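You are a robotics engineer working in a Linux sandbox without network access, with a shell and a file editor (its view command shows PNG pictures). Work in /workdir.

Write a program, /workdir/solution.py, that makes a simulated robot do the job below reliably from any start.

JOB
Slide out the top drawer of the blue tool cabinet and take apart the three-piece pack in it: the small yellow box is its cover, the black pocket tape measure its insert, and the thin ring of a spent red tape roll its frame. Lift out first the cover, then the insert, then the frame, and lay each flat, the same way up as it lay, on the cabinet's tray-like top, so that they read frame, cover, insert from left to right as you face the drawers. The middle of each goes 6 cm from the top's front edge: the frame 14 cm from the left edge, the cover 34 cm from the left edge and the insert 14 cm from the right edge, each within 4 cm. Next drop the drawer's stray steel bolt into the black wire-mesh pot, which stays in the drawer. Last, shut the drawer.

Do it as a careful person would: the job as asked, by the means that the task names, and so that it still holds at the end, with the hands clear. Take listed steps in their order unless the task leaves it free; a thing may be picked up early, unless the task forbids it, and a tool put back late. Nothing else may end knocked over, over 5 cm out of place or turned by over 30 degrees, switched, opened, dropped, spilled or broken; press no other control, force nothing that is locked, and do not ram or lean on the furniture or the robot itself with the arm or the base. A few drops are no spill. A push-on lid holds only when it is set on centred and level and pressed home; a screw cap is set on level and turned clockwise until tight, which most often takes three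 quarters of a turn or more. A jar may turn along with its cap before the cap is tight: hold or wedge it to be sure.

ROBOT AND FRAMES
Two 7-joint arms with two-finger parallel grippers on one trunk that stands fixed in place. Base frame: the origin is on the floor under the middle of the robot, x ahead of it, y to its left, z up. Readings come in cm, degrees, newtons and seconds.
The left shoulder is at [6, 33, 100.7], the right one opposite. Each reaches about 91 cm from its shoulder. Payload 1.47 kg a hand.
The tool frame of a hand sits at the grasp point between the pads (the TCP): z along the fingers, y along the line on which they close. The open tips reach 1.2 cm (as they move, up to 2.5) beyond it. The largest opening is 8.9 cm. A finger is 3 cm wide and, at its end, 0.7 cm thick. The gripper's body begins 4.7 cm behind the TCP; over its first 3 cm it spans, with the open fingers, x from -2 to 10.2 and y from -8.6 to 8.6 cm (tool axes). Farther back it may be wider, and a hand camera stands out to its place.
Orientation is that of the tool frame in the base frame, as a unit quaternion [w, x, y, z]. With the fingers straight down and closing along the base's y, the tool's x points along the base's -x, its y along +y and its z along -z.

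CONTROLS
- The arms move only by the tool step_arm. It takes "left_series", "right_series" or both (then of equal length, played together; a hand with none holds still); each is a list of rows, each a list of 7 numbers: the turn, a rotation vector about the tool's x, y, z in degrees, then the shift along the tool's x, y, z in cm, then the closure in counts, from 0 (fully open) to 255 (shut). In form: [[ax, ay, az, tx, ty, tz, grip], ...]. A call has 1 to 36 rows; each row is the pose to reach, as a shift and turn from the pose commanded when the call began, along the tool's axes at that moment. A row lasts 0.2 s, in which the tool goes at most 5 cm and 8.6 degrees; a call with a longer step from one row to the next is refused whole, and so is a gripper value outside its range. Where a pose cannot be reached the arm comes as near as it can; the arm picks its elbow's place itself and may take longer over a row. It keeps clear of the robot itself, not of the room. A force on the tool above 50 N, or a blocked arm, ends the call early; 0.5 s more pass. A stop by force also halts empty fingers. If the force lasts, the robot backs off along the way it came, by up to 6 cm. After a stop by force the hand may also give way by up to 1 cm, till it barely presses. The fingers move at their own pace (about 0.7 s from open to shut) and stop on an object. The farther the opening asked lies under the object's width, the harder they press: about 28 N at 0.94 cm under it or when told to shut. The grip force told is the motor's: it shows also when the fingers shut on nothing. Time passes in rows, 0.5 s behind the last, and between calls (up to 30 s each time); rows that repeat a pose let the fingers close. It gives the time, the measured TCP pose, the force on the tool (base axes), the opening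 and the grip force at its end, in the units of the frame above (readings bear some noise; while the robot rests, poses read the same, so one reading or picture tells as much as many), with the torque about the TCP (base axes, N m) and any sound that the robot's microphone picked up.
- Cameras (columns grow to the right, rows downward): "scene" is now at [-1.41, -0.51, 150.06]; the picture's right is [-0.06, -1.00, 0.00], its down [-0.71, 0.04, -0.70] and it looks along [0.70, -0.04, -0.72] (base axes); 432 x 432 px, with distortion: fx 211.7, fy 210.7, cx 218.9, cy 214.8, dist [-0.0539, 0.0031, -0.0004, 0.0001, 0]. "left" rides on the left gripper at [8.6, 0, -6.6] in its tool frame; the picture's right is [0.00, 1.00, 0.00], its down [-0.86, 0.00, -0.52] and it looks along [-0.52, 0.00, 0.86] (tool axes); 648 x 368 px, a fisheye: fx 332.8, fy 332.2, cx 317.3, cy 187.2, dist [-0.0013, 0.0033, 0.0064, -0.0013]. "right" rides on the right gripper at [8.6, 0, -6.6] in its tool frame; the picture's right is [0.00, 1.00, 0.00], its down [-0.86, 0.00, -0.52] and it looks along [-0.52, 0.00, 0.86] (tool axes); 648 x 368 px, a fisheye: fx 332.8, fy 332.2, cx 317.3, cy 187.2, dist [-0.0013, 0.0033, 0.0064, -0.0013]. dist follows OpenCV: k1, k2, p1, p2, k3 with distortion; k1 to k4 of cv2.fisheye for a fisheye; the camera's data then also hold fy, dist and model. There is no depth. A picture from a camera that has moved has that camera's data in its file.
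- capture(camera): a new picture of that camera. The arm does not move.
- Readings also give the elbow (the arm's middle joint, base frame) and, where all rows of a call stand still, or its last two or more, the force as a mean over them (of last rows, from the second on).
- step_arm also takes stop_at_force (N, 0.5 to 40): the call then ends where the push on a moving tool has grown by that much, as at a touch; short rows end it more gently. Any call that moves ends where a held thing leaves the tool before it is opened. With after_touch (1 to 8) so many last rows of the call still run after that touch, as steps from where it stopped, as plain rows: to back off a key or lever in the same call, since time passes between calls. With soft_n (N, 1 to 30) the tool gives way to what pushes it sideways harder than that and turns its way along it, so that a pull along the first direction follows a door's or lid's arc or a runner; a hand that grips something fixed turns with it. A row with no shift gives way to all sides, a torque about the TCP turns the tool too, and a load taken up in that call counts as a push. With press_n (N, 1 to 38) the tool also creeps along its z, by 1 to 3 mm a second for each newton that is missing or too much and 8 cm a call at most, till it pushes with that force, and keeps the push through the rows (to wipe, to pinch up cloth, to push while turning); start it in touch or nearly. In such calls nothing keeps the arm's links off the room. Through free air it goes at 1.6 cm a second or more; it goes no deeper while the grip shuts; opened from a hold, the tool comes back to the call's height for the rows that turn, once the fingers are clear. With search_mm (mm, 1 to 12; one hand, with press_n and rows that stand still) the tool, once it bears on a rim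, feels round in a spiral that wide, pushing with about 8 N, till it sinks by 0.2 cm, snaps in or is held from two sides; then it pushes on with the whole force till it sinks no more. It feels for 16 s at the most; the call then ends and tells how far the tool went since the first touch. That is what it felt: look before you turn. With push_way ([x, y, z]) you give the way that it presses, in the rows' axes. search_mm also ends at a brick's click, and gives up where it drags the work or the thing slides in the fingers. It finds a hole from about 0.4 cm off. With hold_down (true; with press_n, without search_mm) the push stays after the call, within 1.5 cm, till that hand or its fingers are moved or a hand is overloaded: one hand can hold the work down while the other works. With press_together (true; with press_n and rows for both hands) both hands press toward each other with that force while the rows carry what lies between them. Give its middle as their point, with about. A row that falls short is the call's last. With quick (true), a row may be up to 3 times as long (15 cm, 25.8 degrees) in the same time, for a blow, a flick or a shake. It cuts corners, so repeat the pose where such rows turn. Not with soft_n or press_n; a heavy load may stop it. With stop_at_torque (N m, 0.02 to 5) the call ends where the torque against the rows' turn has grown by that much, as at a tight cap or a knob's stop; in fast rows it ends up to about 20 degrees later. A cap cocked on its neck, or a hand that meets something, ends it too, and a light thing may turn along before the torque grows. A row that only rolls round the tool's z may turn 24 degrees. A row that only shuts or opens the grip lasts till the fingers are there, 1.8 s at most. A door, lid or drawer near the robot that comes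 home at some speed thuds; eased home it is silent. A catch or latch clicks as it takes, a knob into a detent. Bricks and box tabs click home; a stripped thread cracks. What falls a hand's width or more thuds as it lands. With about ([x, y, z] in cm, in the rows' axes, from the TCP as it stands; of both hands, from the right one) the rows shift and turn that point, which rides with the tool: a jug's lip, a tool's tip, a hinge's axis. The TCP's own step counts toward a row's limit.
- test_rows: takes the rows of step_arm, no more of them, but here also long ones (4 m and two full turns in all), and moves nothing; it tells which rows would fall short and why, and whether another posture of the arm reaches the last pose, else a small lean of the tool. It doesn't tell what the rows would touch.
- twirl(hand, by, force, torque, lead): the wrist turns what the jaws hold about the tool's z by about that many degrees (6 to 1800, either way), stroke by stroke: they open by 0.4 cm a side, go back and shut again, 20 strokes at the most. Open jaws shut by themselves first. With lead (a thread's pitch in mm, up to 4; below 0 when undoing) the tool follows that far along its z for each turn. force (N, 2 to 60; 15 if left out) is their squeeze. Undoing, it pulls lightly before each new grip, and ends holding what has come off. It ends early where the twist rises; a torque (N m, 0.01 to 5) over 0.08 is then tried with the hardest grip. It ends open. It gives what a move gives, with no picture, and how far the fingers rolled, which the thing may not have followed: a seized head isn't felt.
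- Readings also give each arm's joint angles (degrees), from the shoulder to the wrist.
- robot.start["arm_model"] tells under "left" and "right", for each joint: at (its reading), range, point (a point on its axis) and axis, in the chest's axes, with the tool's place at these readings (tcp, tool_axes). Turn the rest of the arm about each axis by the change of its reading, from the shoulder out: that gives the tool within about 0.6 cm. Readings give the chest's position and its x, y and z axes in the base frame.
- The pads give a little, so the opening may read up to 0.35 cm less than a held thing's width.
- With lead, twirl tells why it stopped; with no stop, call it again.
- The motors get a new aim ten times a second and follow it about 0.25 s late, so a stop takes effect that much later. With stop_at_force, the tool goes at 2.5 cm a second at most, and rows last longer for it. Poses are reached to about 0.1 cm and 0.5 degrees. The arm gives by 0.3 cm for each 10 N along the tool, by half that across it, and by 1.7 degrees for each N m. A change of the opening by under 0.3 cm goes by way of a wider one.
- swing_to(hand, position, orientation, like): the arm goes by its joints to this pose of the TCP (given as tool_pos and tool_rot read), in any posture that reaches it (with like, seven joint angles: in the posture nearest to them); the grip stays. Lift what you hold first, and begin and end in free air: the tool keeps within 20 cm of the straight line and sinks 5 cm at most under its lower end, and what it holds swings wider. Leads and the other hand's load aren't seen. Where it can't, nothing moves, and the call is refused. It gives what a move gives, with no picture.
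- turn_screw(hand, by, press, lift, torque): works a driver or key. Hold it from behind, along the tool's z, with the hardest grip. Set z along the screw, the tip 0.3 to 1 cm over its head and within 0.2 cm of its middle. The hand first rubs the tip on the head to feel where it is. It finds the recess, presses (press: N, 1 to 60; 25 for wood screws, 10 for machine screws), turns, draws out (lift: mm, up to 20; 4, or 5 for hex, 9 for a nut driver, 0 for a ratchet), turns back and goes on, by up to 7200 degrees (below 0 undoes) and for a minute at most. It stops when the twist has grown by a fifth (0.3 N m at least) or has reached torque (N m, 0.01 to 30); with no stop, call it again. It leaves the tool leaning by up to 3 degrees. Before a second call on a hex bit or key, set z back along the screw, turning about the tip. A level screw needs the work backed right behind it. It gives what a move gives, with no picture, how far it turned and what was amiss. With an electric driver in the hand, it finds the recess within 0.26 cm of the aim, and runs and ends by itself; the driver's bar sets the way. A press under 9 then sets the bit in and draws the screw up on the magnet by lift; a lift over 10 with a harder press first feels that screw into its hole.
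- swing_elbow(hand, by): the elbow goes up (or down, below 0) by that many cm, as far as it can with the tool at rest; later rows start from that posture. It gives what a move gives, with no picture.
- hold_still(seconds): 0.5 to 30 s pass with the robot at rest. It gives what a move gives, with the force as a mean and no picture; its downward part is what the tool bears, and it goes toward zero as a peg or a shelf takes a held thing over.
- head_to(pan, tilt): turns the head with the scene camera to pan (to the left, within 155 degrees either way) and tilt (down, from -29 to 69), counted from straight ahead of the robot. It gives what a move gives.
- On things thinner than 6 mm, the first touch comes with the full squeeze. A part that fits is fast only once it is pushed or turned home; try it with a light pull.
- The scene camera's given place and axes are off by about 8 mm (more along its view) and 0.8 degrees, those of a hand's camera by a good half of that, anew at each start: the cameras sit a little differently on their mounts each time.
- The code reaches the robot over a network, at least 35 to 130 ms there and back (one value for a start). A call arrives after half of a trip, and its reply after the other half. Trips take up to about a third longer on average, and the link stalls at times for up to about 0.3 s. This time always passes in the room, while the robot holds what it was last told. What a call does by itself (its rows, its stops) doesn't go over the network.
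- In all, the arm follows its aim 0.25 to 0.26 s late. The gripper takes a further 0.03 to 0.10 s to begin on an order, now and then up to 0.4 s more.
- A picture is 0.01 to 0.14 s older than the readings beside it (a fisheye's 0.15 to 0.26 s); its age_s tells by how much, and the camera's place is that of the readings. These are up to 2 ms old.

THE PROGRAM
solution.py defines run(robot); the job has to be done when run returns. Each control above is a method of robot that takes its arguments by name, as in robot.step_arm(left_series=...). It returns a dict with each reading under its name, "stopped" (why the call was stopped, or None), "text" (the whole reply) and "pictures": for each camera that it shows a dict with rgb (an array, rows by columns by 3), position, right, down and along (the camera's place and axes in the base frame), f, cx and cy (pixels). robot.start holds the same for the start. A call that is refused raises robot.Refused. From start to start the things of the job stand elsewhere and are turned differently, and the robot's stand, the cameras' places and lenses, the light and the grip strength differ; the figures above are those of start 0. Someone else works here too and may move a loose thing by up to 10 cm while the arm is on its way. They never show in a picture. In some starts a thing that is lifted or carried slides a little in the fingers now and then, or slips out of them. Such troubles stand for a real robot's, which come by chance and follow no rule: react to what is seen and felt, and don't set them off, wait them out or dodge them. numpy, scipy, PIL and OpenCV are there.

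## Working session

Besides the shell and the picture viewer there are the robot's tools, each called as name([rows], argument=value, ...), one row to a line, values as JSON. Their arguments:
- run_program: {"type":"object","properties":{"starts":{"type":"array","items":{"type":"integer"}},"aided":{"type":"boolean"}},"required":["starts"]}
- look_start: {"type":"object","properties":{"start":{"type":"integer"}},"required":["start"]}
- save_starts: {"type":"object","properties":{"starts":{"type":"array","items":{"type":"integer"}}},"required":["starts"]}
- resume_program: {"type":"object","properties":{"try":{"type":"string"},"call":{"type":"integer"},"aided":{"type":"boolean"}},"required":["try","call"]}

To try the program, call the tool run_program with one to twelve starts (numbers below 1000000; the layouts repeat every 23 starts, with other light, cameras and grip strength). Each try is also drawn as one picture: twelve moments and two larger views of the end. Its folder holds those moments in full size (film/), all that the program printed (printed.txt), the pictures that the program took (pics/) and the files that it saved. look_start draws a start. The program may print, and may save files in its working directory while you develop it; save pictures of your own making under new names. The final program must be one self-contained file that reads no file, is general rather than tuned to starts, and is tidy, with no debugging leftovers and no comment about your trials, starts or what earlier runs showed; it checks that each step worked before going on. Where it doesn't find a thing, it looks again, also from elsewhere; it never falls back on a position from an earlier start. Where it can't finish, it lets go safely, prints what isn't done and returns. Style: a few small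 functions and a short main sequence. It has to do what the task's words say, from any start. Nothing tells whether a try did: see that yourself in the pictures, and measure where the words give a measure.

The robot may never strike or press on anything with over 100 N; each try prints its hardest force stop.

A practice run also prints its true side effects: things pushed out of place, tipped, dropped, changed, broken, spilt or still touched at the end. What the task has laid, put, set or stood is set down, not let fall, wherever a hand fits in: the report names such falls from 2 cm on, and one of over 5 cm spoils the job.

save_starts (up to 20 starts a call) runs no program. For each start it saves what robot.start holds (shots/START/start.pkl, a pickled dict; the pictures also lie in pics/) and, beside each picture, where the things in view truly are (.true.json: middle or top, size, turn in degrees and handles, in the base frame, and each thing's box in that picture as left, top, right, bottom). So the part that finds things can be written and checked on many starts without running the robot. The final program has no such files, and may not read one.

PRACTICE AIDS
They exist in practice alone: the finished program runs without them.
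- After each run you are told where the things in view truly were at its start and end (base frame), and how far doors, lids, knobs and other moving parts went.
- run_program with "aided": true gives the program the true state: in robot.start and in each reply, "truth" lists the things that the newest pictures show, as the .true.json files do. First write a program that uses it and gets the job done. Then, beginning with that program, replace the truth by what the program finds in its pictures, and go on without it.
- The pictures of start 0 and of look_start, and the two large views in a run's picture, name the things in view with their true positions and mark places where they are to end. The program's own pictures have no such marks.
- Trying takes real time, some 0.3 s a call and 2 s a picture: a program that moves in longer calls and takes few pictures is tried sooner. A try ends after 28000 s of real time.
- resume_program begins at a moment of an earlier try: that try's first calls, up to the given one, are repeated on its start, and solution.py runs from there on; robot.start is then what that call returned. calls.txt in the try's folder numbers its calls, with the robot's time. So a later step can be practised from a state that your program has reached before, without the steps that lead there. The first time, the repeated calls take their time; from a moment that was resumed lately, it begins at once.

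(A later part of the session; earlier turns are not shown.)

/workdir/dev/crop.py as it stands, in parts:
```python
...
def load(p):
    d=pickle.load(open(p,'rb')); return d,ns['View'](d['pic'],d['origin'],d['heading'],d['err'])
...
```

```bash
cd /workdir && cat dev/harness.py && cat dev/inject.py && cat dev/exp_stand.py && ls runs | tail -30
```

```text
# ===== dev harness
import pickle, time, builtins
np.set_printoptions(precision=2, suppress=True, linewidth=220)
_log=open('log.txt','w'); _G={'n':0,'calls':0}
def log(*a): builtins.print(*a,file=_log,flush=True)
def print(*a): log('PRINT',*a); builtins.print(*[str(x)[:150] for x in a])
_N={'cover':'washer box','frame':'spent tape roll','insert':'tape measure','marker':'marker pen','pot':'pen pot','bolt':'bolt'}
def _truth(site,r):
    out={}
    for t in r.get('truth') or []:
        for n,k in _N.items():
            if k in t['name'] and 'foot_top_z' in t: out[n]=np.array([*site.local(t['centre'])[:2],t['foot_top_z'][0],wrap(t['yaw']-site.heading),t['tilt']])
        if 'now' in t and t['name'].startswith('top'): out['D']=t['now']
        if t['name'].endswith('top'): out['top']=np.array([*(site.local(t['top'])-spin(t['yaw']+90-site.heading)@[23,0,0])[:2],t['yaw']+90-site.heading])
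    return out
class Spy:
    def __init__(s,r): s._r=r; s.start=r.start; s.Refused=r.Refused
    def __getattr__(s,n):
        f=getattr(s._r,n)
        def g(**k):
            _G['calls']+=1
            try: r=f(**k)
            except s.Refused as e: log('REFUSED',n,e); raise
            if n=='capture': _G['cap']=r
            elif n=='test_rows':
                if 'fall short' in r['text']: log('  short',r['text'][:200].replace('\n',' '))
            else:
                _G['t']=r.get('time_s')
                for k2 in r:
                    if 'sound' in k2 or 'heard' in k2:
                        if r[k2]: log('  SOUND',k2,r[k2])
            return r
        return g
def _wrap(name):
    f=getattr(Arm,name)
    def g(s,*a,**k):
        try: return f(s,*a,**k)
        finally:
            L=s.readings; h=s.side
            extra=(s.pose-np.array(a[0],float)) if name!='grip' else ''
            log(f"{_G['calls']} t{_G.get('t')} {name} {h}",np.array(a[0],float).round(1),'err',extra,'F',L[h+'_ft_force'],'gap',s.gap,'J',np.round(L[h+'_joint angles']).astype(int),k.get('stop_at_force',''),(L['stopped'] or '').replace('the force on the tool changed by as much as was asked; the commanded pose now lies on the row\'s line, as far along as the tool got','TOUCH')[:250])
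    setattr(Arm,name,g)
for _n in('move','grip','swing'): _wrap(_n)
_view=Arm.view
def _v(s):
    v=_view(s); tr=_truth(s.site,_G['cap']); _G['n']+=1; _G['tr']=tr
    pickle.dump(dict(pic=v.lens,origin=s.site.origin,heading=s.site.heading,err=s.lens_error,pose=s.pose,gap=s.gap,D=s.site.pulled_out,truth=tr,known={n:t.place for n,t in s.site.things.items()}),open(f"v{_G['n']:02d}.pkl",'wb'))
    log(_G['calls'],'VIEW',_G['n'],'D',round(s.site.pulled_out,2),' '.join(f'{k[:3]}{np.round(x,1).tolist()}'.replace(' ','') for k,x in tr.items()))
    return v
Arm.view=_v
_locate=locate
_best_fit=best_fit
def best_fit(view,thing,area,z,yaws,step):
    r=_best_fit(view,thing,area,z,yaws,step)
    if step<view.step: view.score=max(view.score,r[0])
    return r
def locate(view,thing,levels,step=.15):
    view.score,view.step=0,step
    p=_locate(view,thing,levels,step)
    n=[k for k,t in _G['site'].things.items() if t is thing or any(p.marks==thing.marks for p in catalogue()[k])] or ['top']; tr=_G.get('tr',{}).get(n[0])
    e=''
    if p is not None and tr is not None and n[0]!='top': e=p-tr[:4]; e[3]=wrap(e[3],180) if len(thing.yaws)>1 else 0
    if p is not None or view.score: log('   see',n[0],p,round(float(view.score),2),'err',e)
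    return p
_choose=choose
def choose(arm,plans,obstacles,load=()):
    t=time.process_time(); p=_choose(arm,plans,obstacles,load)
    log('   plan cost',round(p.cost,1),'room',round(clearance(np.array([*fill(hand_parts(p.opening)),*load]),p.path,obstacles),2),'open',round(p.opening,1),p.path[-1],round(time.process_time()-t,1),'s'); return p
_Site=Site
def Site(robot):
    _G['site']=s=_Site(robot); return s
_run=run
def run(robot): _run(Spy(robot))

# ---- practice only: let go of each thing once, somewhere on its way, to exercise the recovery
_I={'done':set(),'rows':None}
_close_on=close_on
def close_on(arm,name,plan):
    _close_on(arm,name,plan)
    if 'rng' not in _I: _I['rng']=np.random.default_rng(int(abs(arm.robot.start['right_tool_pos'][0])*1000)+SEED)
    _I['rows']=None
    if plan.firm and name not in _I['done']:
        _I['done'].add(name); _I.update(rows=int(_I['rng'].integers(14,46 if name=='bolt' else 40)),gap=arm.gap,side=arm.side)
_get=Spy.__getattr__
def _getattr(s,n):
    f=_get(s,n)
    if n!='step_arm': return f
    def g(**k):
        key=_I.get('side','')+'_series'
        if _I['rows'] is None or key not in k: return f(**k)
        rows=k[key]
        if rows[0][6]<250: _I['rows']=None; return f(**k)
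        if len(rows)<=_I['rows']: _I['rows']-=len(rows); return f(**k)
        i=_I['rows']; _I['rows']=None; c=round(255*(1-(_I['gap']+.5)/WIDE_OPEN))
        k[key]=rows[:i]+[r[:6]+[c] for r in (rows[i:]+rows[-1:]*3)[:3]]; f(**k)
        f(**{key:[[0]*6+[c]]*2}); r=f(**{key:[[0]*6+[255]]*5})
        return dict(r,stopped='the held thing left the tool (let go on purpose)')
    return g
Spy.__getattr__=_getattr

# ---- practice only: stand the bolt on end somewhere, then let the job's own step deal with it
def _run(robot):
    site=Site(robot)
    for st in (find_cabinet,pull_handle,draw_out): persist(site,st)
    arm=site.arm_for(*DRAWER_SPOT); rng=np.random.default_rng(int(abs(robot.start['right_tool_pos'][0])*1000))
    def stand(site):
        find(arm,'pot'); site.things['bolt']=bolt=lying_bolt(); find(arm,'bolt')
        def plans(arm,name):
            for pitch,h in product((-45,45,-35,35),rng.permutation([0,180])):
                o,g=pinch(arm,bolt,Hold(wrap(bolt.place[3]+h),0,0,0),pitch); hv=g-[*(8*attitude(g)[:,2]),0,0,0]
                yield Plan(0,o,[raised(hv),hv,g],True)
        try: g=take(arm,'bolt',plans).path[-1]
        except Setback:
            recover(site); p=take(arm,'bolt',lambda a,n:(replace(p,firm=False) for p in pinch_plans(a,n))); raise
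        load=(bolt.corners()-g[:3])@attitude(g); pitch=g[4]-90*np.sign(g[4])
        def spots():
            for _ in range(400):
                p=arm.unwound([rng.uniform(site.panel_x+3,-1),rng.uniform(-27,15),0,rng.choice([0,45,-45,90,-90,135,180]),pitch,0]); p[2]=FLOOR_Z-(load@attitude(p).T)[:,2].min()
                yield Plan(0,3,[raised(p),p])
        a,p=choose(arm,spots(),site.obstacles('bolt'),load).path
        arm.travel(a); arm.move(raised(p,2)); arm.move(raised(p,-1),pace=.15,stop_at_force=2.5); arm.grip(2); arm.grip(5); arm.rise(); arm.opening=WIDE_OPEN
    print('stood',persist(site,stand))
    print('dropped',persist(site,drop_bolt))
026_start185
026_start186
026_start187
026_start188
026_start189
026_start190
026_start191
026_start192
026_start214
027_start188
028_start0
028_start1
028_start13
028_start14
028_start19
028_start20
028_start3
028_start9
029_start0
029_start1
029_start13
029_start17
029_start18
029_start2
029_start20
029_start3
029_start5
029_start6
029_start8
029_start9
```

```bash
cd /workdir && cat dev/lg.sh dev/potsheet.py dev/measure.py dev/drops.py; ls dev
```

```text
#!/bin/sh
# lg.sh run pattern before after
grep -m${5:-1} -B${3:-8} -A${4:-2} "$2" /workdir/runs/$1/log.txt | grep -v "see marker" | sed 's/  */ /g; s/top\[[^]]*\]//; s/mar\[[^]]*\]//; s/; the commanded pose.*//; s/(1 is at the shoulder)//; s/err \[[^]]*\] F/F/' | cut -c1-${W:-190}
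"""Contact sheet: last close picture of the pot in each run of a batch (uses only the saved pictures)."""
import sys,glob,json,pickle,re,numpy as np,cv2
src=''.join(open('/workdir/src/'+f).read() for f in ('a_head.py','b_see.py')); exec(src)
frames={}
for p in sorted(glob.glob('/workdir/runs/0*_start*/v05.pkl')):
    n=int(re.search(r'start(\d+)',p).group(1))%23; frames[n]=p
tiles=[]
for d in sorted(glob.glob(f'/workdir/runs/{sys.argv[1]}_start*')):
    n=int(d.split('start')[-1]); f=pickle.load(open(frames[n%23],'rb')); pot=catalogue()['pot'][0]; tile=None
    p0=json.load(open(d+'/pics/000_right.json')); p0['rgb']=cv2.imread(d+'/pics/000_right.png')[:,:,::-1].copy(); err=lens_error(p0); pot.least_score=0.3
    for j in sorted(glob.glob(d+'/pics/*_[rl]*.json'))[::-1]:
        pic=json.load(open(j)); pic['rgb']=cv2.imread(j[:-4]+'png')[:,:,::-1].copy(); pic['position']=np.array(pic['position'])
        v=View(pic,f['origin'],f['heading'],err)
        if v.position[2]>118.5 or 'left' in j: continue
        pl=locate(v,pot,[(((-34,5),(-28,28)),FLOOR_Z)])
        if pl is None or np.hypot(*(pl[:2]-v.position[:2]))>12: continue
        c=v.pixels(pl[None,:3]+[0,0,4])[0]; im=cv2.getRectSubPix(pic['rgb'],(170,170),(float(c[0]),float(c[1])))
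        tile=cv2.resize((255*(im/255.)**0.6).astype(np.uint8),(320,320),interpolation=cv2.INTER_CUBIC); break
    if tile is None: tile=np.zeros((320,320,3),np.uint8)
    cv2.putText(tile,f'{n} {j.split("/")[-1][:3]}',(4,18),0,0.6,(255,255,0),2); tiles.append(tile)
while len(tiles)%4: tiles.append(0*tiles[0])
cv2.imwrite('/workdir/dev/pics/pots.png',np.vstack([np.hstack(tiles[i:i+4]) for i in range(0,len(tiles),4)])[:,:,::-1])
import sys,numpy as np
# start: top x y yaw | cover | insert | frame
for l in sys.stdin:
    v=[float(x) for x in l.split()]
    if not v: continue
    a=np.radians(v[3]+90); R=np.array([[np.cos(a),-np.sin(a)],[np.sin(a),np.cos(a)]])
    out=[np.linalg.norm((np.array(v[4+2*i:6+2*i])-v[1:3])@R-[-17,y]) for i,y in enumerate((0,-20,20))]
    print(int(v[0]),np.round(out,1))
import re,glob,sys,numpy as np
num=r'-?\d+\.?\d*'
def wrap(a,p=360): return (a+p/2)%p-p/2
for f in sorted(glob.glob(f'/workdir/runs/{sys.argv[1]}_start*/log.txt')):
    L=open(f).read().split('\n'); last=None; tr=None; pot=None; hv=None
    for i,l in enumerate(L):
        if 'VIEW' in l:
            m=re.search(r'bol\[([^]]*)\]',l); tr=eval('['+m[1]+']') if m else None
            m=re.search(r'pot\[([^]]*)\]',l); pot=eval('['+m[1]+']') if m else pot
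        if 'see bolt [' in l: last=([float(x) for x in re.findall(num,l.split(']')[0])],tr)
        if re.search(r'grip \w+ 0.0 .* gap (0.[89]|1.[0-9])',l) and last and last[1]:
            g=[float(x) for x in re.findall(num,re.search(r'\[([^]]*)\]',[k for k in L[:i] if ' move ' in k][-1])[1])]; hv=(last,g)
        if re.search(r'grip \w+ 3.0 ',l) and hv:
            d=[float(x) for x in re.findall(num,re.search(r'\[([^]]*)\]',[k for k in L[:i] if ' move ' in k][-1])[1])]
            nxt=[k for k in L[i:] if 'VIEW' in k and 'bol[' in k][:1]
            e=eval('['+re.search(r'bol\[([^]]*)\]',nxt[0])[1]+']') if nxt else None
            (seen,t),g=hv
            headx=np.cos(np.radians(t[3]+180-g[3]))
            print(f.split('/')[-2],'dirOK',abs(wrap(seen[3]-t[3]-180))<60,'head+x',headx>0,'gpitch',g[4],'drop',d,'pot',pot[:2],'end',e and e[:3],'IN' if e and np.hypot(e[0]-pot[0],e[1]-pot[1])<3.5 and e[2]<88 else '??')
base.py
cam.py
crop.py
crop2.py
drops.py
e1.py
e2.py
e3.py
errs.py
exp_roll.py
exp_stand.py
fake.py
fcal.pkl
fcal.py
final_v1.py
g1.py
harness.py
inject.py
kin.py
kin_inc.py
lg.sh
measure.py
mk.sh
mkresume.py
mover.py
p1.py
pics
pinches.py
potsheet.py
quiet.py
sheet.py
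slips.py
t1.py
t_bolt.py
t_bolt2.py
t_cov.py
t_cover.py
t_cover2.py
t_dr.py
t_drop.py
t_gl.py
t_gl2.py
t_gl3.py
t_head.py
t_head2.py
t_head3.py
t_head4.py
t_head5.py
t_top.py
t_top2.py
t_up.py
t_up2.py
up2.pkl
views.py
```

```bash
cd /workdir && cat dev/slips.py; for b in 020 021 022 023 024 029; do echo "== $b"; python dev/slips.py $b 2>&1 | cut -c1-220; done; grep -H Setback runs/02[56]_start*/printed.txt | cut -c1-200
```

```text
import glob,re,sys
for d in sorted(glob.glob('runs/'+(sys.argv[1] if len(sys.argv)>1 else '0*')+'_start*')):
    try: L=open(d+'/log.txt').read().split('\n')
    except: continue
    for i,l in enumerate(L):
        if ' move ' in l and 'held thing left' in l:
            if i and 'held thing left' in L[i-1]: continue
            # last grip
            g=[x for x in L[:i] if ' grip ' in x and ' 0.0 err' in x][-1]
            gap=float(re.search(r'gap ([\d.]+)',g).group(1))
            pose=re.search(r'move \w+ \[([^]]*)\] err \[([^]]*)\]',l)
            p=[float(a)+float(b) for a,b in zip(pose.group(1).split(),pose.group(2).split())]
            nm='cov' if gap>5.7 and gap<6.2 else 'ins' if 4.2<gap<4.9 else 'fra' if gap<0.8 else 'bol'
            after=[re.search(nm+r'\[[^]]*\]',x) for x in L[i:] if 'VIEW' in x]
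            after=[a.group(0) for a in after if a][:1]
            before=[re.search(nm+r'\[[^]]*\]',x) for x in L[:i] if 'VIEW' in x]
            before=[a.group(0) for a in before if a][-1:]
            print(d[5:],nm,gap,[round(x) for x in p],before,after,L[-2][:40] if 'PRINT' in L[-2] else '')
== 020
020_start106 fra 0.62 [-23, 5, 103, 0, 0, 0] ['fra[-23.0,0.4,81.9,178.6,0.0]'] ['fra[-23.0,0.7,81.9,-179.4,0.0]'] PRINT The job is done.
020_start109 bol 0.96 [-24, -18, 104, 87, 0, 0] ['bol[-23.5,-18.2,81.9,86.1,0.0]'] ['bol[-27.3,-13.4,81.2,-56.9,60.0]'] PRINT The job is done.
020_start109 bol 0.96 [-27, -13, 92, -51, 0, 0] ['bol[-27.3,-13.4,81.2,-56.9,60.0]'] ['bol[-27.0,-16.8,81.9,115.1,0.0]'] PRINT The job is done.
020_start111 ins 4.57 [-21, 0, 94, -2, 0, 0] ['ins[-20.6,0.1,81.9,179.7,0.0]'] ['ins[-21.1,-0.0,81.9,-157.3,0.0]'] PRINT The job is done.
020_start111 bol 0.95 [-12, 3, 104, 34, 0, 0] ['bol[-11.9,2.8,81.9,-147.3,0.0]'] ['bol[-5.4,1.7,80.8,169.7,120.0]'] PRINT The job is done.
020_start111 bol 0.97 [-4, -8, 104, 0, 58, 0] ['bol[-9.4,-8.4,100.7,-2.3,128.0]'] ['bol[-27.0,-9.3,81.2,-41.3,60.0]'] PRINT The job is done.
== 021
021_start122 fra 0.0 [-31, -23, 86, 111, 20, 16] ['fra[7.3,20.2,96.0,-174.6,0.0]'] ['fra[7.3,20.2,96.0,-174.6,0.0]'] PRINT Not done: drop the bolt into the p
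021_start122 fra 0.0 [-31, -23, 86, 112, 20, 16] ['fra[7.3,20.2,96.0,-174.6,0.0]'] ['fra[7.3,20.2,96.0,-174.6,0.0]'] PRINT Not done: drop the bolt into the p
021_start122 bol 0.86 [-32, -23, 86, 113, 20, 16] ['bol[-32.3,-22.9,81.9,-67.6,0.0]'] ['bol[-32.5,-22.9,81.9,-65.6,0.0]'] PRINT Not done: drop the bolt into the p
021_start122 fra 0.01 [-31, -25, 85, 110, 10, 16] ['fra[7.3,20.2,96.0,-174.6,0.0]'] ['fra[7.3,20.2,96.0,-174.6,0.0]'] PRINT Not done: drop the bolt into the p
021_start122 fra 0.0 [-32, -24, 86, -25, -10, -8] ['fra[7.3,20.2,96.0,-174.6,0.0]'] ['fra[7.3,20.2,96.0,-174.6,0.0]'] PRINT Not done: drop the bolt into the p
== 022
022_start116 fra 0.0 [-29, -15, 86, 64, 0, 16] ['fra[-23.1,-0.2,81.9,179.9,0.0]'] [] 
022_start125 bol 0.98 [-26, -24, 87, -64, 0, -16] ['bol[-26.7,-24.5,81.9,115.0,0.0]'] ['bol[-28.3,-24.8,81.0,114.0,119.0]'] PRINT 30 0 16 FAIL the hand finds no cle
== 023
023_start142 bol 0.98 [-12, -11, 104, 134, 0, 0] ['bol[-12.4,-10.9,81.9,131.1,0.0]'] ['bol[-7.3,10.7,81.4,-121.9,60.0]'] PRINT The job is done.
023_start153 ins 4.6 [-23, 0, 94, 0, 15, 0] ['ins[-23.0,0.0,81.9,-179.3,0.0]'] ['ins[-23.1,0.1,81.9,-175.3,16.0]'] PRINT The job is done.
== 024
024_start161 ins 4.6 [-4, -13, 103, 10, 15, 0] ['ins[-23.4,0.5,81.9,179.7,0.0]'] ['ins[-12.1,-7.4,81.9,-174.3,0.0]'] PRINT The job is done.
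024_start161 fra 0.66 [-24, -3, 104, 0, 15, 0] ['fra[-23.4,0.4,81.9,179.7,0.0]'] ['fra[-23.1,0.5,81.9,-175.3,0.0]'] PRINT The job is done.
024_start163 bol 1.0 [-12, -23, 92, 39, -10, 0] ['bol[-13.8,-24.0,81.9,20.7,0.0]'] ['bol[-11.8,-18.8,81.4,-43.3,60.0]'] PRINT The job is done.
024_start163 bol 0.96 [-2, -3, 102, 91, 60, -1] ['bol[-9.0,-1.0,101.4,3.7,67.0]'] ['bol[-2.9,-2.0,81.5,60.7,172.0]'] PRINT The job is done.
024_start28 bol 0.96 [-12, -4, 104, 158, 0, 0] ['bol[-11.5,-3.5,81.9,157.9,0.0]'] ['bol[-6.4,10.5,81.4,-46.1,60.0]'] PRINT The job is done.
== 029
029_start0 cov 5.99 [-23, 0, 103, 0, 25, 0] ['cov[-23.2,-0.4,84.5,-179.7,0.0]'] ['cov[-22.7,0.1,84.5,175.3,0.0]'] PRINT The job is done.
029_start0 ins 4.6 [-14, -6, 103, 0, 15, 0] ['ins[-23.3,-0.3,81.9,-179.7,0.0]'] ['ins[-12.9,-6.7,81.9,-158.7,0.0]'] PRINT The job is done.
029_start0 fra 0.63 [-8, 6, 103, 0, 15, 0] ['fra[-23.4,-0.4,81.9,-179.7,0.0]'] ['fra[-14.2,0.5,81.9,167.3,0.0]'] PRINT The job is done.
029_start0 bol 0.94 [-17, -22, 104, 78, 14, 0] ['bol[-22.7,-21.7,81.9,156.3,0.0]'] ['bol[-7.4,-12.7,81.9,-69.7,0.0]'] PRINT The job is done.
029_start1 cov 6.02 [-24, 0, 103, 0, 25, 0] ['cov[-23.2,-0.1,84.5,179.8,0.0]'] ['cov[-23.6,0.1,84.5,177.8,0.0]'] PRINT The job is done.
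029_start1 ins 4.63 [-10, -9, 103, -1, 15, 0] ['ins[-23.3,-0.1,81.9,179.8,0.0]'] ['ins[-14.4,-3.6,81.9,-172.2,0.0]'] PRINT The job is done.
029_start1 fra 0.64 [-19, -1, 104, 0, 15, 0] ['fra[-23.3,-0.1,81.9,179.8,0.0]'] ['fra[-18.0,6.3,81.9,106.8,180.0]'] PRINT The job is done.
029_start1 bol 0.94 [-28, -16, 103, 116, 10, 0] ['bol[-28.8,-14.8,81.9,112.8,0.0]'] ['bol[-27.0,-9.8,81.9,99.8,0.0]'] PRINT The job is done.
029_start13 cov 6.0 [-21, 0, 104, 0, 30, 0] ['cov[-23.0,-0.4,84.5,-179.6,0.0]'] ['cov[-22.7,-1.1,84.5,-179.6,0.0]'] PRINT The job is done.
029_start13 ins 4.59 [-14, -7, 103, -3, 15, 0] ['ins[-23.0,-0.6,81.9,176.4,0.0]'] ['ins[-14.5,-3.8,81.9,163.4,0.0]'] PRINT The job is done.
029_start13 fra 0.65 [-23, 4, 103, 0, 15, 0] ['fra[-23.1,-0.6,81.9,-179.6,0.0]'] ['fra[-23.5,3.3,81.9,-177.6,0.0]'] PRINT The job is done.
029_start13 bol 0.99 [-27, -17, 104, 8, -3, 0] ['bol[-31.8,-18.5,81.9,8.4,0.0]'] ['bol[-29.0,-26.6,81.2,-159.6,60.0]'] PRINT The job is done.
029_start17 cov 6.02 [-23, -1, 104, 1, 25, 0] ['cov[-23.2,-1.1,84.5,-179.0,0.0]'] ['cov[-23.1,-2.7,84.5,-179.0,0.0]'] PRINT The job is done.
029_start17 ins 4.6 [6, -20, 103, 0, 15, 0] ['ins[-23.3,-1.4,81.9,-179.0,0.0]'] ['ins[4.4,-19.9,96.0,179.0,0.0]'] PRINT The job is done.
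029_start17 fra 0.65 [-21, -3, 103, 0, 15, 0] ['fra[-23.3,-1.3,81.9,-179.0,0.0]'] ['fra[-22.6,-5.9,81.9,171.0,0.0]'] PRINT The job is done.
029_start17 bol 0.95 [-14, -12, 105, 30, 19, 0] ['bol[-21.1,-18.4,81.9,87.0,0.0]'] ['bol[-8.8,-17.3,81.0,-97.0,119.0]'] PRINT The job is done.
029_start18 cov 6.01 [-20, 0, 103, 0, 0, 0] ['cov[-20.0,-0.2,84.5,-179.7,0.0]'] ['cov[-20.1,-0.2,84.5,176.3,0.0]'] PRINT Not done: lay out the frame; drop 
029_start18 ins 4.61 [-7, -10, 104, 0, 0, 0] ['ins[-20.2,-0.5,81.9,-179.7,0.0]'] ['ins[-11.8,-6.6,81.9,179.3,0.0]'] PRINT Not done: lay out the frame; drop 
029_start18 fra 0.64 [1, 11, 104, 0, 10, 0] ['fra[-20.3,-0.5,81.9,-179.7,0.0]'] ['fra[2.2,9.9,81.1,-175.7,90.0]'] PRINT Not done: lay out the frame; drop 
029_start2 cov 5.98 [-17, -1, 104, 0, 15, 0] ['cov[-23.3,-0.8,84.5,-180.0,0.0]'] ['cov[-16.6,-0.1,81.9,-179.0,19.0]'] PRINT Not done: lay out the insert; lay 
029_start2 ins 4.59 [-23, -1, 104, 0, 10, 0] ['ins[-23.4,-0.7,81.9,-179.0,0.0]'] ['ins[-23.5,-0.7,81.9,178.0,21.0]'] PRINT Not done: lay out the insert; lay 
029_start2 ins 4.6 [4, -19, 103, -1, 10, 0] ['ins[-23.5,-0.7,81.9,178.0,21.0]'] ['ins[-4.6,-15.3,81.9,-7.0,180.0]'] PRINT Not done: lay out the insert; lay 
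029_start20 cov 5.99 [-12, 0, 104, 0, 15, 0] ['cov[-23.2,-0.4,84.5,179.6,0.0]'] ['cov[-15.9,0.6,81.9,-164.4,18.0]'] PRINT Not done: lay out the frame; drop 
029_start20 ins 4.6 [-10, -9, 104, 1, 10, 0] ['ins[-23.8,-0.3,81.9,-179.4,0.0]'] ['ins[-15.5,-6.9,81.9,178.6,0.0]'] PRINT Not done: lay out the frame; drop 
029_start20 fra 0.62 [-23, 4, 103, -15, 0, 0] ['fra[-23.7,-0.3,81.9,-179.4,0.0]'] ['fra[-13.8,0.9,81.1,164.6,90.0]'] PRINT Not done: lay out the frame; drop 
029_start3 cov 5.98 [7, 0, 104, -15, 25, 0] ['cov[-23.6,-0.8,84.5,-179.9,0.0]'] ['cov[4.1,0.1,96.0,165.1,7.0]'] PRINT Not done: lay out the frame; drop 
029_start3 ins 4.61 [-24, 0, 103, 1, 20, 0] ['ins[-23.7,-0.7,81.9,-179.9,0.0]'] ['ins[-24.3,2.3,81.9,-166.9,27.0]'] PRINT Not done: lay out the frame; drop 
029_start3 fra 0.63 [7, 16, 104, 0, 15, 0] ['fra[-22.7,-0.6,81.9,-160.9,0.0]'] ['fra[5.9,18.4,96.0,-164.9,0.0]'] PRINT Not done: lay out the frame; drop 
029_start5 cov 6.0 [-11, 0, 104, 0, 0, 0] ['cov[-15.5,-0.5,84.5,-179.9,0.0]'] ['cov[-13.3,-7.0,81.9,-169.9,24.0]'] PRINT Not done: lay out the insert; lay 
029_start5 ins 4.61 [1, -16, 103, -2, 0, 0] ['ins[-15.4,-1.2,81.9,172.1,0.0]'] ['ins[-1.5,-12.9,81.9,-178.9,0.0]'] PRINT Not done: lay out the insert; lay 
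029_start6 cov 6.01 [-2, -1, 103, -9, 45, 0] ['cov[-23.1,-1.7,84.5,-179.4,0.0]'] ['cov[-1.2,-1.6,81.9,-34.4,180.0]'] PRINT Not done: lay out the cover; lay o
029_start8 cov 6.0 [1, 0, 103, -12, 20, 0] ['cov[-23.5,-0.8,84.5,-180.0,0.0]'] ['cov[-4.3,0.0,81.9,176.0,0.0]'] PRINT The job is done.
029_start8 ins 4.61 [-19, -4, 103, -1, 5, 0] ['ins[-23.6,-0.8,81.9,-180.0,0.0]'] ['ins[-23.9,-0.9,81.9,-163.0,21.0]'] PRINT The job is done.
029_start8 fra 0.65 [-24, 3, 103, 0, 5, 0] ['fra[-23.9,-0.9,81.9,-177.0,0.0]'] ['fra[-23.7,-0.6,81.9,-168.0,0.0]'] PRINT The job is done.
029_start8 bol 0.95 [-28, -23, 101, 43, -10, 0] ['bol[-29.6,-24.2,81.9,-150.0,0.0]'] ['bol[-33.0,-18.4,81.0,94.0,119.0]'] PRINT The job is done.
029_start9 cov 6.02 [-23, 0, 104, 0, 15, 0] ['cov[-23.3,0.3,84.5,-179.7,0.0]'] ['cov[-23.6,1.0,84.5,175.3,0.0]'] PRINT The job is done.
029_start9 ins 4.56 [-7, -11, 104, -1, 10, 0] ['ins[-23.4,0.6,81.9,-179.7,0.0]'] ['ins[-13.3,-7.3,81.9,-179.7,0.0]'] PRINT The job is done.
029_start9 fra 0.65 [-23, 5, 101, 0, 5, 0] ['fra[-23.4,0.5,81.9,-179.7,0.0]'] ['fra[-22.5,6.0,81.9,-178.7,0.0]'] PRINT The job is done.
029_start9 bol 0.95 [-10, -7, 105, 0, 28, 1] ['bol[-25.8,-7.2,81.9,-157.7,0.0]'] ['bol[-19.6,-4.5,81.9,17.3,0.0]'] PRINT The job is done.
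runs/025_start171/printed.txt:Setback: it found no way there; nothing moved
runs/025_start176/printed.txt:Setback: the bolt had to be shifted into the open first
runs/025_start178/printed.txt:Setback: the bolt had to be shifted into the open first
runs/025_start178/printed.txt:Setback: the right hand did not get through: stopped in row 16 (right hand): the held thing left the tool; the commanded pose is now the measured one
runs/025_start178/printed.txt:Setback: the right hand did not get through: stopped in row 8 (right hand): the held thing left the tool; the commanded pose is now the measured one
runs/025_start179/printed.txt:Setback: the bolt had to be shifted into the open first
runs/026_start182/printed.txt:Setback: the left hand did not get through: stopped in row 15 (left hand): the held thing left the tool; the commanded pose is now the measured one
runs/026_start182/printed.txt:Setback: the fingers do not get down beside the cover
runs/026_start182/printed.txt:Setback: the bolt had to be shifted into the open first
runs/026_start182/printed.txt:Setback: the right hand did not get through: stopped in row 11 (right hand): the held thing left the tool; the commanded pose is now the measured one
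runs/026_start182/printed.txt:Setback: the bolt had to be shifted into the open first
runs/026_start182/printed.txt:Setback: the right hand did not get through: stopped in row 10 (right hand): the held thing left the tool; the commanded pose is now the measured one
runs/026_start182/printed.txt:Setback: the right hand did not get through: stopped in row 9 (right hand): the held thing left the tool; the commanded pose is now the measured one
runs/026_start183/printed.txt:Setback: the bolt had to be shifted into the open first
runs/026_start184/printed.txt:Setback: it found no way there; nothing moved
runs/026_start184/printed.txt:Setback: the right hand did not get through: stopped in row 9 (right hand): the held thing left the tool; the commanded pose is now the measured one
runs/026_start184/printed.txt:Setback: the bolt had to be shifted into the open first
runs/026_start188/printed.txt:Setback: the bolt had to be shifted into the open first
runs/026_start188/printed.txt:Setback: the right hand did not get through: stopped in row 8 (right hand): the held thing left the tool; the commanded pose is now the measured one
runs/026_start188/printed.txt:Setback: the bolt is not to be seen
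runs/026_start188/printed.txt:Setback: the bolt is not to be seen
runs/026_start188/printed.txt:Setback: the bolt is not to be seen
runs/026_start188/printed.txt:Setback: the bolt is not to be seen
runs/026_start188/printed.txt:Setback: the bolt is not to be seen
runs/026_start188/printed.txt:Setback: the bolt is not to be seen
runs/026_start188/printed.txt:Setback: the bolt is not to be seen
runs/026_start188/printed.txt:Setback: the bolt is not to be seen
runs/026_start188/printed.txt:Setback: the bolt is not to be seen
runs/026_start188/printed.txt:Setback: the bolt is not to be seen
runs/026_start190/printed.txt:Setback: the right hand did not get through: stopped in row 12 (right hand): the held thing left the tool; the commanded pose is now the measured one
runs/026_start190/printed.txt:Setback: the bolt had to be shifted into the open first
runs/026_start191/printed.txt:Setback: the bolt had to be shifted into the open first
runs/026_start191/printed.txt:Setback: the hand does not hold the bolt
runs/026_start191/printed.txt:Setback: the right hand did not get through: stopped in row 3 (right hand): the held thing left the tool; the commanded pose is now the measured one
runs/026_start214/printed.txt:Setback: the bolt had to be shifted into the open first
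```

```bash
cd /workdir && grep -n "PRINT" runs/029_start3/log.txt | cut -c1-120 | head -30; W=210 dev/lg.sh 029_start3 "do not get down beside the insert" 14 1 3
```

```text
42:PRINT Setback: the left hand did not get through: the held thing left the tool (let go on purpose)
102:PRINT Setback: the hand does not hold the cover
147:PRINT Setback: the right hand did not get through: the held thing left the tool (let go on purpose)
168:PRINT Setback: the fingers do not get down beside the insert
189:PRINT Setback: the fingers do not get down beside the insert
210:PRINT Setback: the fingers do not get down beside the insert
231:PRINT Setback: the fingers do not get down beside the insert
252:PRINT Setback: the fingers do not get down beside the insert
273:PRINT Setback: the fingers do not get down beside the insert
294:PRINT Setback: the fingers do not get down beside the insert
317:PRINT Setback: the fingers do not get down beside the insert
338:PRINT Setback: the fingers do not get down beside the insert
387:PRINT Setback: the left hand did not get through: the held thing left the tool (let go on purpose)
426:PRINT Setback: the frame is not to be seen
460:PRINT Setback: the frame is not to be seen
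495:PRINT Setback: the frame is not to be seen
530:PRINT Setback: the frame is not to be seen
564:PRINT Setback: the frame is not to be seen
599:PRINT Setback: the frame is not to be seen
633:PRINT Setback: the frame is not to be seen
667:PRINT Setback: the frame is not to be seen
701:PRINT Setback: the frame is not to be seen
736:PRINT Setback: the frame is not to be seen
770:PRINT Setback: the frame is not to be seen
771:PRINT Not done: lay out the frame; drop the bolt into the pot; check the pieces; shut the drawer; check the pieces o
 see bolt [-10.27 -23.35 81.9 75.8 ] 0.75 err [ 0.12 0.08 0. -1.34]
 plan cost 22.9 room 2.34 open 5.2 [ 5.72 -20. 99.94 0. 20. 0. ] 0.2 s
110 t220.4 move right [-24.1 2.3 103.5 28.6 20. 0. ] F [-0.6, -1.2, 0.1] gap 8.89 J [ 18 4 32 109 -11 50 27] 
111 t222.9 move right [-24.1 2.3 93.8 28.6 20. 0. ] F [-0.4, -0.1, -1.2] gap 8.89 J [ 19 10 30 118 -20 37 34] 
112 VIEW 18 D 38.22 D37.5 cov[6.9,0.1,96.0,-179.9,0.0]  ins[-24.3,2.3,81.9,-166.9,27.0] fra[-24.3,2.3,81.9,-176.9,0.0] bol[-10.4,-23.4,81.9,-102.9,0.0] pot[-24.9,-21.8,81.9,-95.9,0.0] 
 see insert [-24.32 2.1 81.9 211.4 ] 0.56 err [-0.06 -0.23 0. 18.26]
 plan cost 23.1 room 2.34 open 5.2 [ 5.72 -20. 99.94 0. 20. 0. ] 0.3 s
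114 t224.9 move right [-24.6 2. 93.8 31.4 20. 0. ] F [0.2, -0.1, -0.4] gap 5.16 J [ 18 8 31 120 -18 35 29] 
115 t228.6 move right [-24.6 2. 88.6 31.4 20. 0. ] F [-0.2, 0.9, 0.2] gap 5.16 J [ 20 14 28 122 -25 28 35] 4 
116 t230.5 move right [-24.6 2. 85.8 31.4 20. 0. ] F [0.1, 0.1, -0.8] gap 5.16 J [ 21 15 27 123 -27 27 37] 4 stopped in row 7 (right hand): TOUCH
117 t231.9 grip right 4.9 err F [0.3, -0.1, 0.2] gap 4.87 J [ 21 15 27 123 -27 27 37] 
118 t233.3 move right [-24.6 2. 85.8 31.4 20. 0. ] F [0.3, -0.3, -0.6] gap 4.87 J [ 21 15 27 123 -27 27 37] 4 stopped in row 4 (right hand): TOUCH
119 t235.9 move right [-24.6 2. 93.8 31.4 20. 0. ] F [-1.2, 0.2, -0.3] gap 4.87 J [ 18 8 30 120 -17 35 29] 
120 t238.0 move right [-24.6 2. 103.5 31.3 19.8 0.1] F [-0.6, -0.2, -0.8] gap 4.87 J [ 17 2 31 110 -9 49 22] 
PRINT Setback: the fingers do not get down beside the insert
122 t240.8 move right [-28.3 2.1 105.5 0. 28. 0. ] F [-0.5, 0.0, 0.6] gap 8.88 J [ 22 -1 36 110 -27 58 70] 
--
 see bolt [-10.32 -23.45 81.9 77.2 ] 0.75 err [ 0.07 -0.02 0. 0.06]
 plan cost 28.4 room 2.33 open 5.2 [ 5.65 -20. 99.99 -0. 25. 0. ] 0.4 s
126 t246.1 move right [-24.1 1.8 103.5 34.4 25. 0. ] F [-0.3, 0.2, 0.0] gap 8.88 J [ 18 -1 29 115 -8 41 18] 
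127 t248.6 move right [-24.1 1.8 93.9 34.4 25. 0. ] F [1.6, 0.1, 0.5] gap 8.88 J [ 19 6 28 124 -18 27 27] 
128 VIEW 20 D 38.22 D37.5 cov[6.9,0.1,96.0,-179.9,0.0]  ins[-24.2,1.9,81.9,-164.9,27.0] fra[-24.2,1.9,81.9,-174.9,0.0] bol[-10.4,-23.4,81.9,-102.9,0.0] pot[-24.9,-21.8,81.9,-95.9,0.0] 
 see insert [-24.17 1.8 81.9 214.2 ] 0.58 err [-0.01 -0.13 0. 19.06]
 plan cost 28.4 room 2.0 open 5.2 [ 5.65 -20. 99.99 -0. 25. 0. ] 0.4 s
131 t250.8 move right [-24.5 1.6 93.9 34.2 25. 0. ] F [0.0, -0.1, -0.3] gap 5.19 J [ 19 6 28 125 -18 26 27] 
132 t254.4 move right [-24.5 1.6 88.7 34.2 25. 0. ] F [1.2, 0.8, 0.4] gap 5.19 J [ 22 12 24 127 -28 20 35] 4 
133 t256.7 move right [-24.5 1.6 85.9 34.2 25. 0. ] F [0.1, 0.7, -0.4] gap 5.19 J [ 23 13 23 127 -31 18 38] 4 stopped in row 9 (right hand): TOUCH
134 t258.0 grip right 4.9 err F [-0.8, -0.2, 0.3] gap 4.91 J [ 23 13 23 128 -31 18 38] 
135 t259.2 move right [-24.5 1.6 85.9 34.2 25. 0. ] F [-0.3, -0.8, -0.1] gap 4.91 J [ 23 13 22 127 -32 18 38] 4 stopped in row 3 (right hand): TOUCH
136 t261.8 move right [-24.5 1.6 93.9 34.2 25. 0. ] F [-0.5, 0.3, -0.6] gap 4.91 J [ 20 6 28 125 -18 27 27] 
137 t264.0 move right [-24.4 1.6 103.5 34.3 25.1 0. ] F [0.6, 0.4, 0.6] gap 4.91 J [ 19 -2 28 116 -8 41 18] 
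PRINT Setback: the fingers do not get down beside the insert
139 t266.8 move right [-28.2 1.8 105.5 0. 28. 0. ] F [-0.5, 0.6, -0.4] gap 8.89 J [ 22 -1 35 110 -27 58 70] 
--
 see bolt [-10.27 -23.45 81.9 77.2 ] 0.75 err [ 0.12 -0.02 0. 0.06]
 plan cost 33.7 room 1.79 open 5.2 [ 5.59 -20. 100.01 -0. 30. 0. ] 0.7 s
143 t272.1 move right [-23.9 1.4 103.5 37. 30. 0. ] F [0.0, -0.6, 0.3] gap 8.89 J [ 21 -4 26 121 -6 33 14] 
144 t274.7 move right [-23.9 1.4 93.9 37. 30. 0. ] F [0.5, 0.7, -0.2] gap 8.89 J [ 20 4 25 130 -20 18 25] 
145 VIEW 22 D 38.22 D37.5 cov[6.9,0.1,96.0,-179.9,0.0]  ins[-24.1,1.6,81.9,-161.9,27.0] fra[-24.1,1.5,81.9,-172.9,0.0] bol[-10.4,-23.4,81.9,-102.9,0.0] pot[-24.9,-21.8,81.9,-95.9,0.0] 
 see insert [-23.97 1.4 81.9 215.8 ] 0.59 err [ 0.09 -0.24 0. 17.66]
 plan cost 33.6 room 1.37 open 5.2 [ 5.59 -20. 100.01 -0. 30. 0. ] 0.8 s
148 t277.3 move right [-24.3 1.2 93.9 35.8 30. 0. ] F [0.1, 0.3, 0.1] gap 5.18 J [ 21 4 25 130 -20 18 27] 
149 t280.9 move right [-24.3 1.2 88.7 35.8 30. 0. ] F [0.3, 0.2, -0.1] gap 5.18 J [ 24 10 20 131 -35 12 40] 4 
150 t283.4 move right [-24.3 1.2 85.9 35.8 30. 0. ] F [-0.1, 0.8, 0.1] gap 5.18 J [ 27 13 17 130 -41 10 45] 4 stopped in row 10 (right hand): TOUCH
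151 t284.7 grip right 4.9 err F [-1.4, -0.4, 0.7] gap 4.94 J [ 27 12 16 131 -42 10 46] 
152 t286.1 move right [-24.3 1.2 85.9 35.8 30. 0. ] F [0.3, -0.9, 1.8] gap 4.94 J [ 28 12 15 131 -43 10 47] 4 stopped in row 4 (right hand): TOUCH
153 t288.6 move right [-24.3 1.2 93.9 35.8 30. 0. ] F [0.3, 0.1, -0.1] gap 4.87 J [ 21 4 25 130 -20 18 28] 
154 t290.8 move right [-24.3 1.2 103.5 35.5 29.8 0.1] F [-0.1, 0.3, -0.9] gap 4.87 J [ 21 -5 25 122 -7 33 16] 
PRINT Setback: the fingers do not get down beside the insert
156 t293.6 move right [-28. 1.4 105.5 0. 28. 0. ] F [-0.2, -0.3, -0.6] gap 8.89 J [ 22 -2 35 111 -26 57 69] 
```

```bash
cd /workdir && for r in 029_start8 029_start2 023_start153 020_start111; do echo "== $r"; grep "PRINT" runs/$r/log.txt | cut -c1-110 | head -8;  grep "see insert" runs/$r/log.txt | cut -c1-120 | head -8; done
```

```text
== 029_start8
PRINT Setback: the left hand did not get through: the held thing left the tool (let go on purpose)
PRINT Setback: the cover had to be shifted into the open first
PRINT Setback: the hand does not hold the cover
PRINT Setback: the right hand did not get through: the held thing left the tool (let go on purpose)
PRINT Setback: the left hand did not get through: stopped in row 9 (left hand): the held thing left the tool; 
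PRINT Setback: the right hand did not get through: the held thing left the tool (let go on purpose)
PRINT Setback: the bolt had to be shifted into the open first
PRINT The job is done.
   see insert [-23.35  -0.75  81.9  180.  ] 0.64 err [ 0.3   0.01  0.   -0.02]
   see insert [-23.4  -0.8  81.9 178.6] 0.64 err [ 0.25 -0.04  0.   -1.42]
   see insert [-23.35  -0.85  81.9  178.6 ] 0.64 err [ 0.3  -0.09  0.   -1.42]
   see insert [-23.3   -0.85  81.9  180.  ] 0.64 err [ 0.35 -0.09  0.   -0.02]
   see insert [-23.3   -0.55  81.9  180.  ] 0.66 err [ 0.35  0.21  0.   -0.02]
   see insert [-23.4   -0.75  81.9  178.6 ] 0.68 err [ 0.25  0.01  0.   -1.42]
   see insert [-24.1  -0.7  81.9 197.2] 0.67 err [-0.15  0.16  0.    0.18]
   see insert [-24.5   -0.95  81.9  197.  ] 0.53 err [-0.55 -0.09  0.   -0.02]
== 029_start2
PRINT Setback: the left hand did not get through: the held thing left the tool (let go on purpose)
PRINT Setback: the right hand did not get through: stopped in row 9 (right hand): the held thing left the tool
PRINT Setback: the right hand did not get through: stopped in row 18 (right hand): the held thing left the too
PRINT Setback: the insert is not to be seen
PRINT Setback: the insert is not to be seen
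PRINT Setback: the insert is not to be seen
PRINT Setback: the insert is not to be seen
PRINT Setback: the insert is not to be seen
   see insert [-23.14  -0.55  81.9  177.2 ] 0.56 err [ 0.2   0.11  0.   -2.82]
   see insert [-23.14  -0.5   81.9  180.  ] 0.65 err [ 0.3   0.16  0.   -1.02]
   see insert [-23.19  -0.6   81.9  180.  ] 0.68 err [ 0.25  0.06  0.   -1.02]
   see insert [-22.69  -0.5   81.9  178.6 ] 0.55 err [0.85 0.16 0.   0.58]
   see insert [-23.34  -0.6   81.9  177.2 ] 0.58 err [ 0.2   0.06  0.   -0.82]
== 023_start153
PRINT Setback: the right hand did not get through: stopped in row 11 (right hand): the held thing left the too
PRINT Setback: the bolt had to be shifted into the open first
PRINT The job is done.
   see insert [-23.21  -0.1   81.9  180.  ] 0.66 err [-0.19 -0.1   0.   -0.74]
   see insert [-23.06  -0.05  81.9  180.  ] 0.68 err [-0.04 -0.05  0.   -0.74]
   see insert [-22.76  -0.15  81.9  187.2 ] 0.57 err [ 0.36 -0.25  0.    2.46]
   see insert [-23.26  -0.15  81.9  185.8 ] 0.6 err [-0.14 -0.25  0.    1.06]
   see insert [  6.8  -20.05  96.   177.2 ] 0.59 err [-0.04 -0.13  0.   -2.54]
   see insert [  6.5 -20.1  96.  185.8] 0.43 err [-0.34 -0.18  0.    6.06]
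   see insert [  6.55 -20.1   96.   185.8 ] 0.44 err [-0.29 -0.18  0.    6.06]
== 020_start111
PRINT Setback: the right hand did not get through: stopped in row 12 (right hand): the held thing left the too
PRINT Setback: the right hand did not get through: stopped in row 9 (right hand): the held thing left the tool
PRINT Setback: the right hand did not get through: stopped in row 9 (right hand): the held thing left the tool
PRINT The job is done.
   see insert [-20.38   0.05  81.9  178.6 ] 0.64 err [ 0.26 -0.05  0.   -1.12]
   see insert [-20.53  -0.    81.9  178.6 ] 0.67 err [ 0.11 -0.1   0.   -1.12]
   see insert [-20.83  -0.    81.9  202.8 ] 0.65 err [0.23 0.04 0.   0.08]
   see insert [-20.98  -0.    81.9  204.4 ] 0.66 err [0.08 0.04 0.   1.68]
   see insert [  6.15 -20.05  96.   178.6 ] 0.58 err [ 0.15 -0.08  0.   -1.12]
   see insert None 0.24 err 
   see insert None 0.24 err 
   see insert [  5.  -19.2  96.  291.4] 0.45 err [ -1.     0.77   0.   -68.32]
```

```bash
cd /workdir && cat > dev/showv.py <<'EOF'
import sys,pickle,numpy as np,cv2
tiles=[]
for a in sys.argv[1:]:
    r,n=a.split(':'); d=pickle.load(open(f'/workdir/runs/{r}/v{int(n):02d}.pkl','rb'))
    im=(255*(d['pic']['rgb']/255.)**0.7).astype(np.uint8).copy(); cv2.putText(im,a,(4,18),0,0.6,(255,255,0),2); tiles.append(im)
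while len(tiles)%2: tiles.append(0*tiles[0])
cv2.imwrite('/workdir/dev/pics/v.png',np.vstack([np.hstack(tiles[i:i+2]) for i in range(0,len(tiles),2)])[:,:,::-1])
EOF
python dev/showv.py 029_start3:17 029_start3:18 029_start3:20 029_start3:22; grep -n "VIEW" runs/029_start8/log.txt | grep "ins\[[^]]*2[0-9].0\]" | cut -c1-60
```

```text
152:121 VIEW 14 D 38.15 D37.5 cov[7.6,0.0,96.0,165.0,0.0] to
161:125 VIEW 15 D 38.15 D37.5 cov[7.6,0.0,96.0,165.0,0.0] to
```

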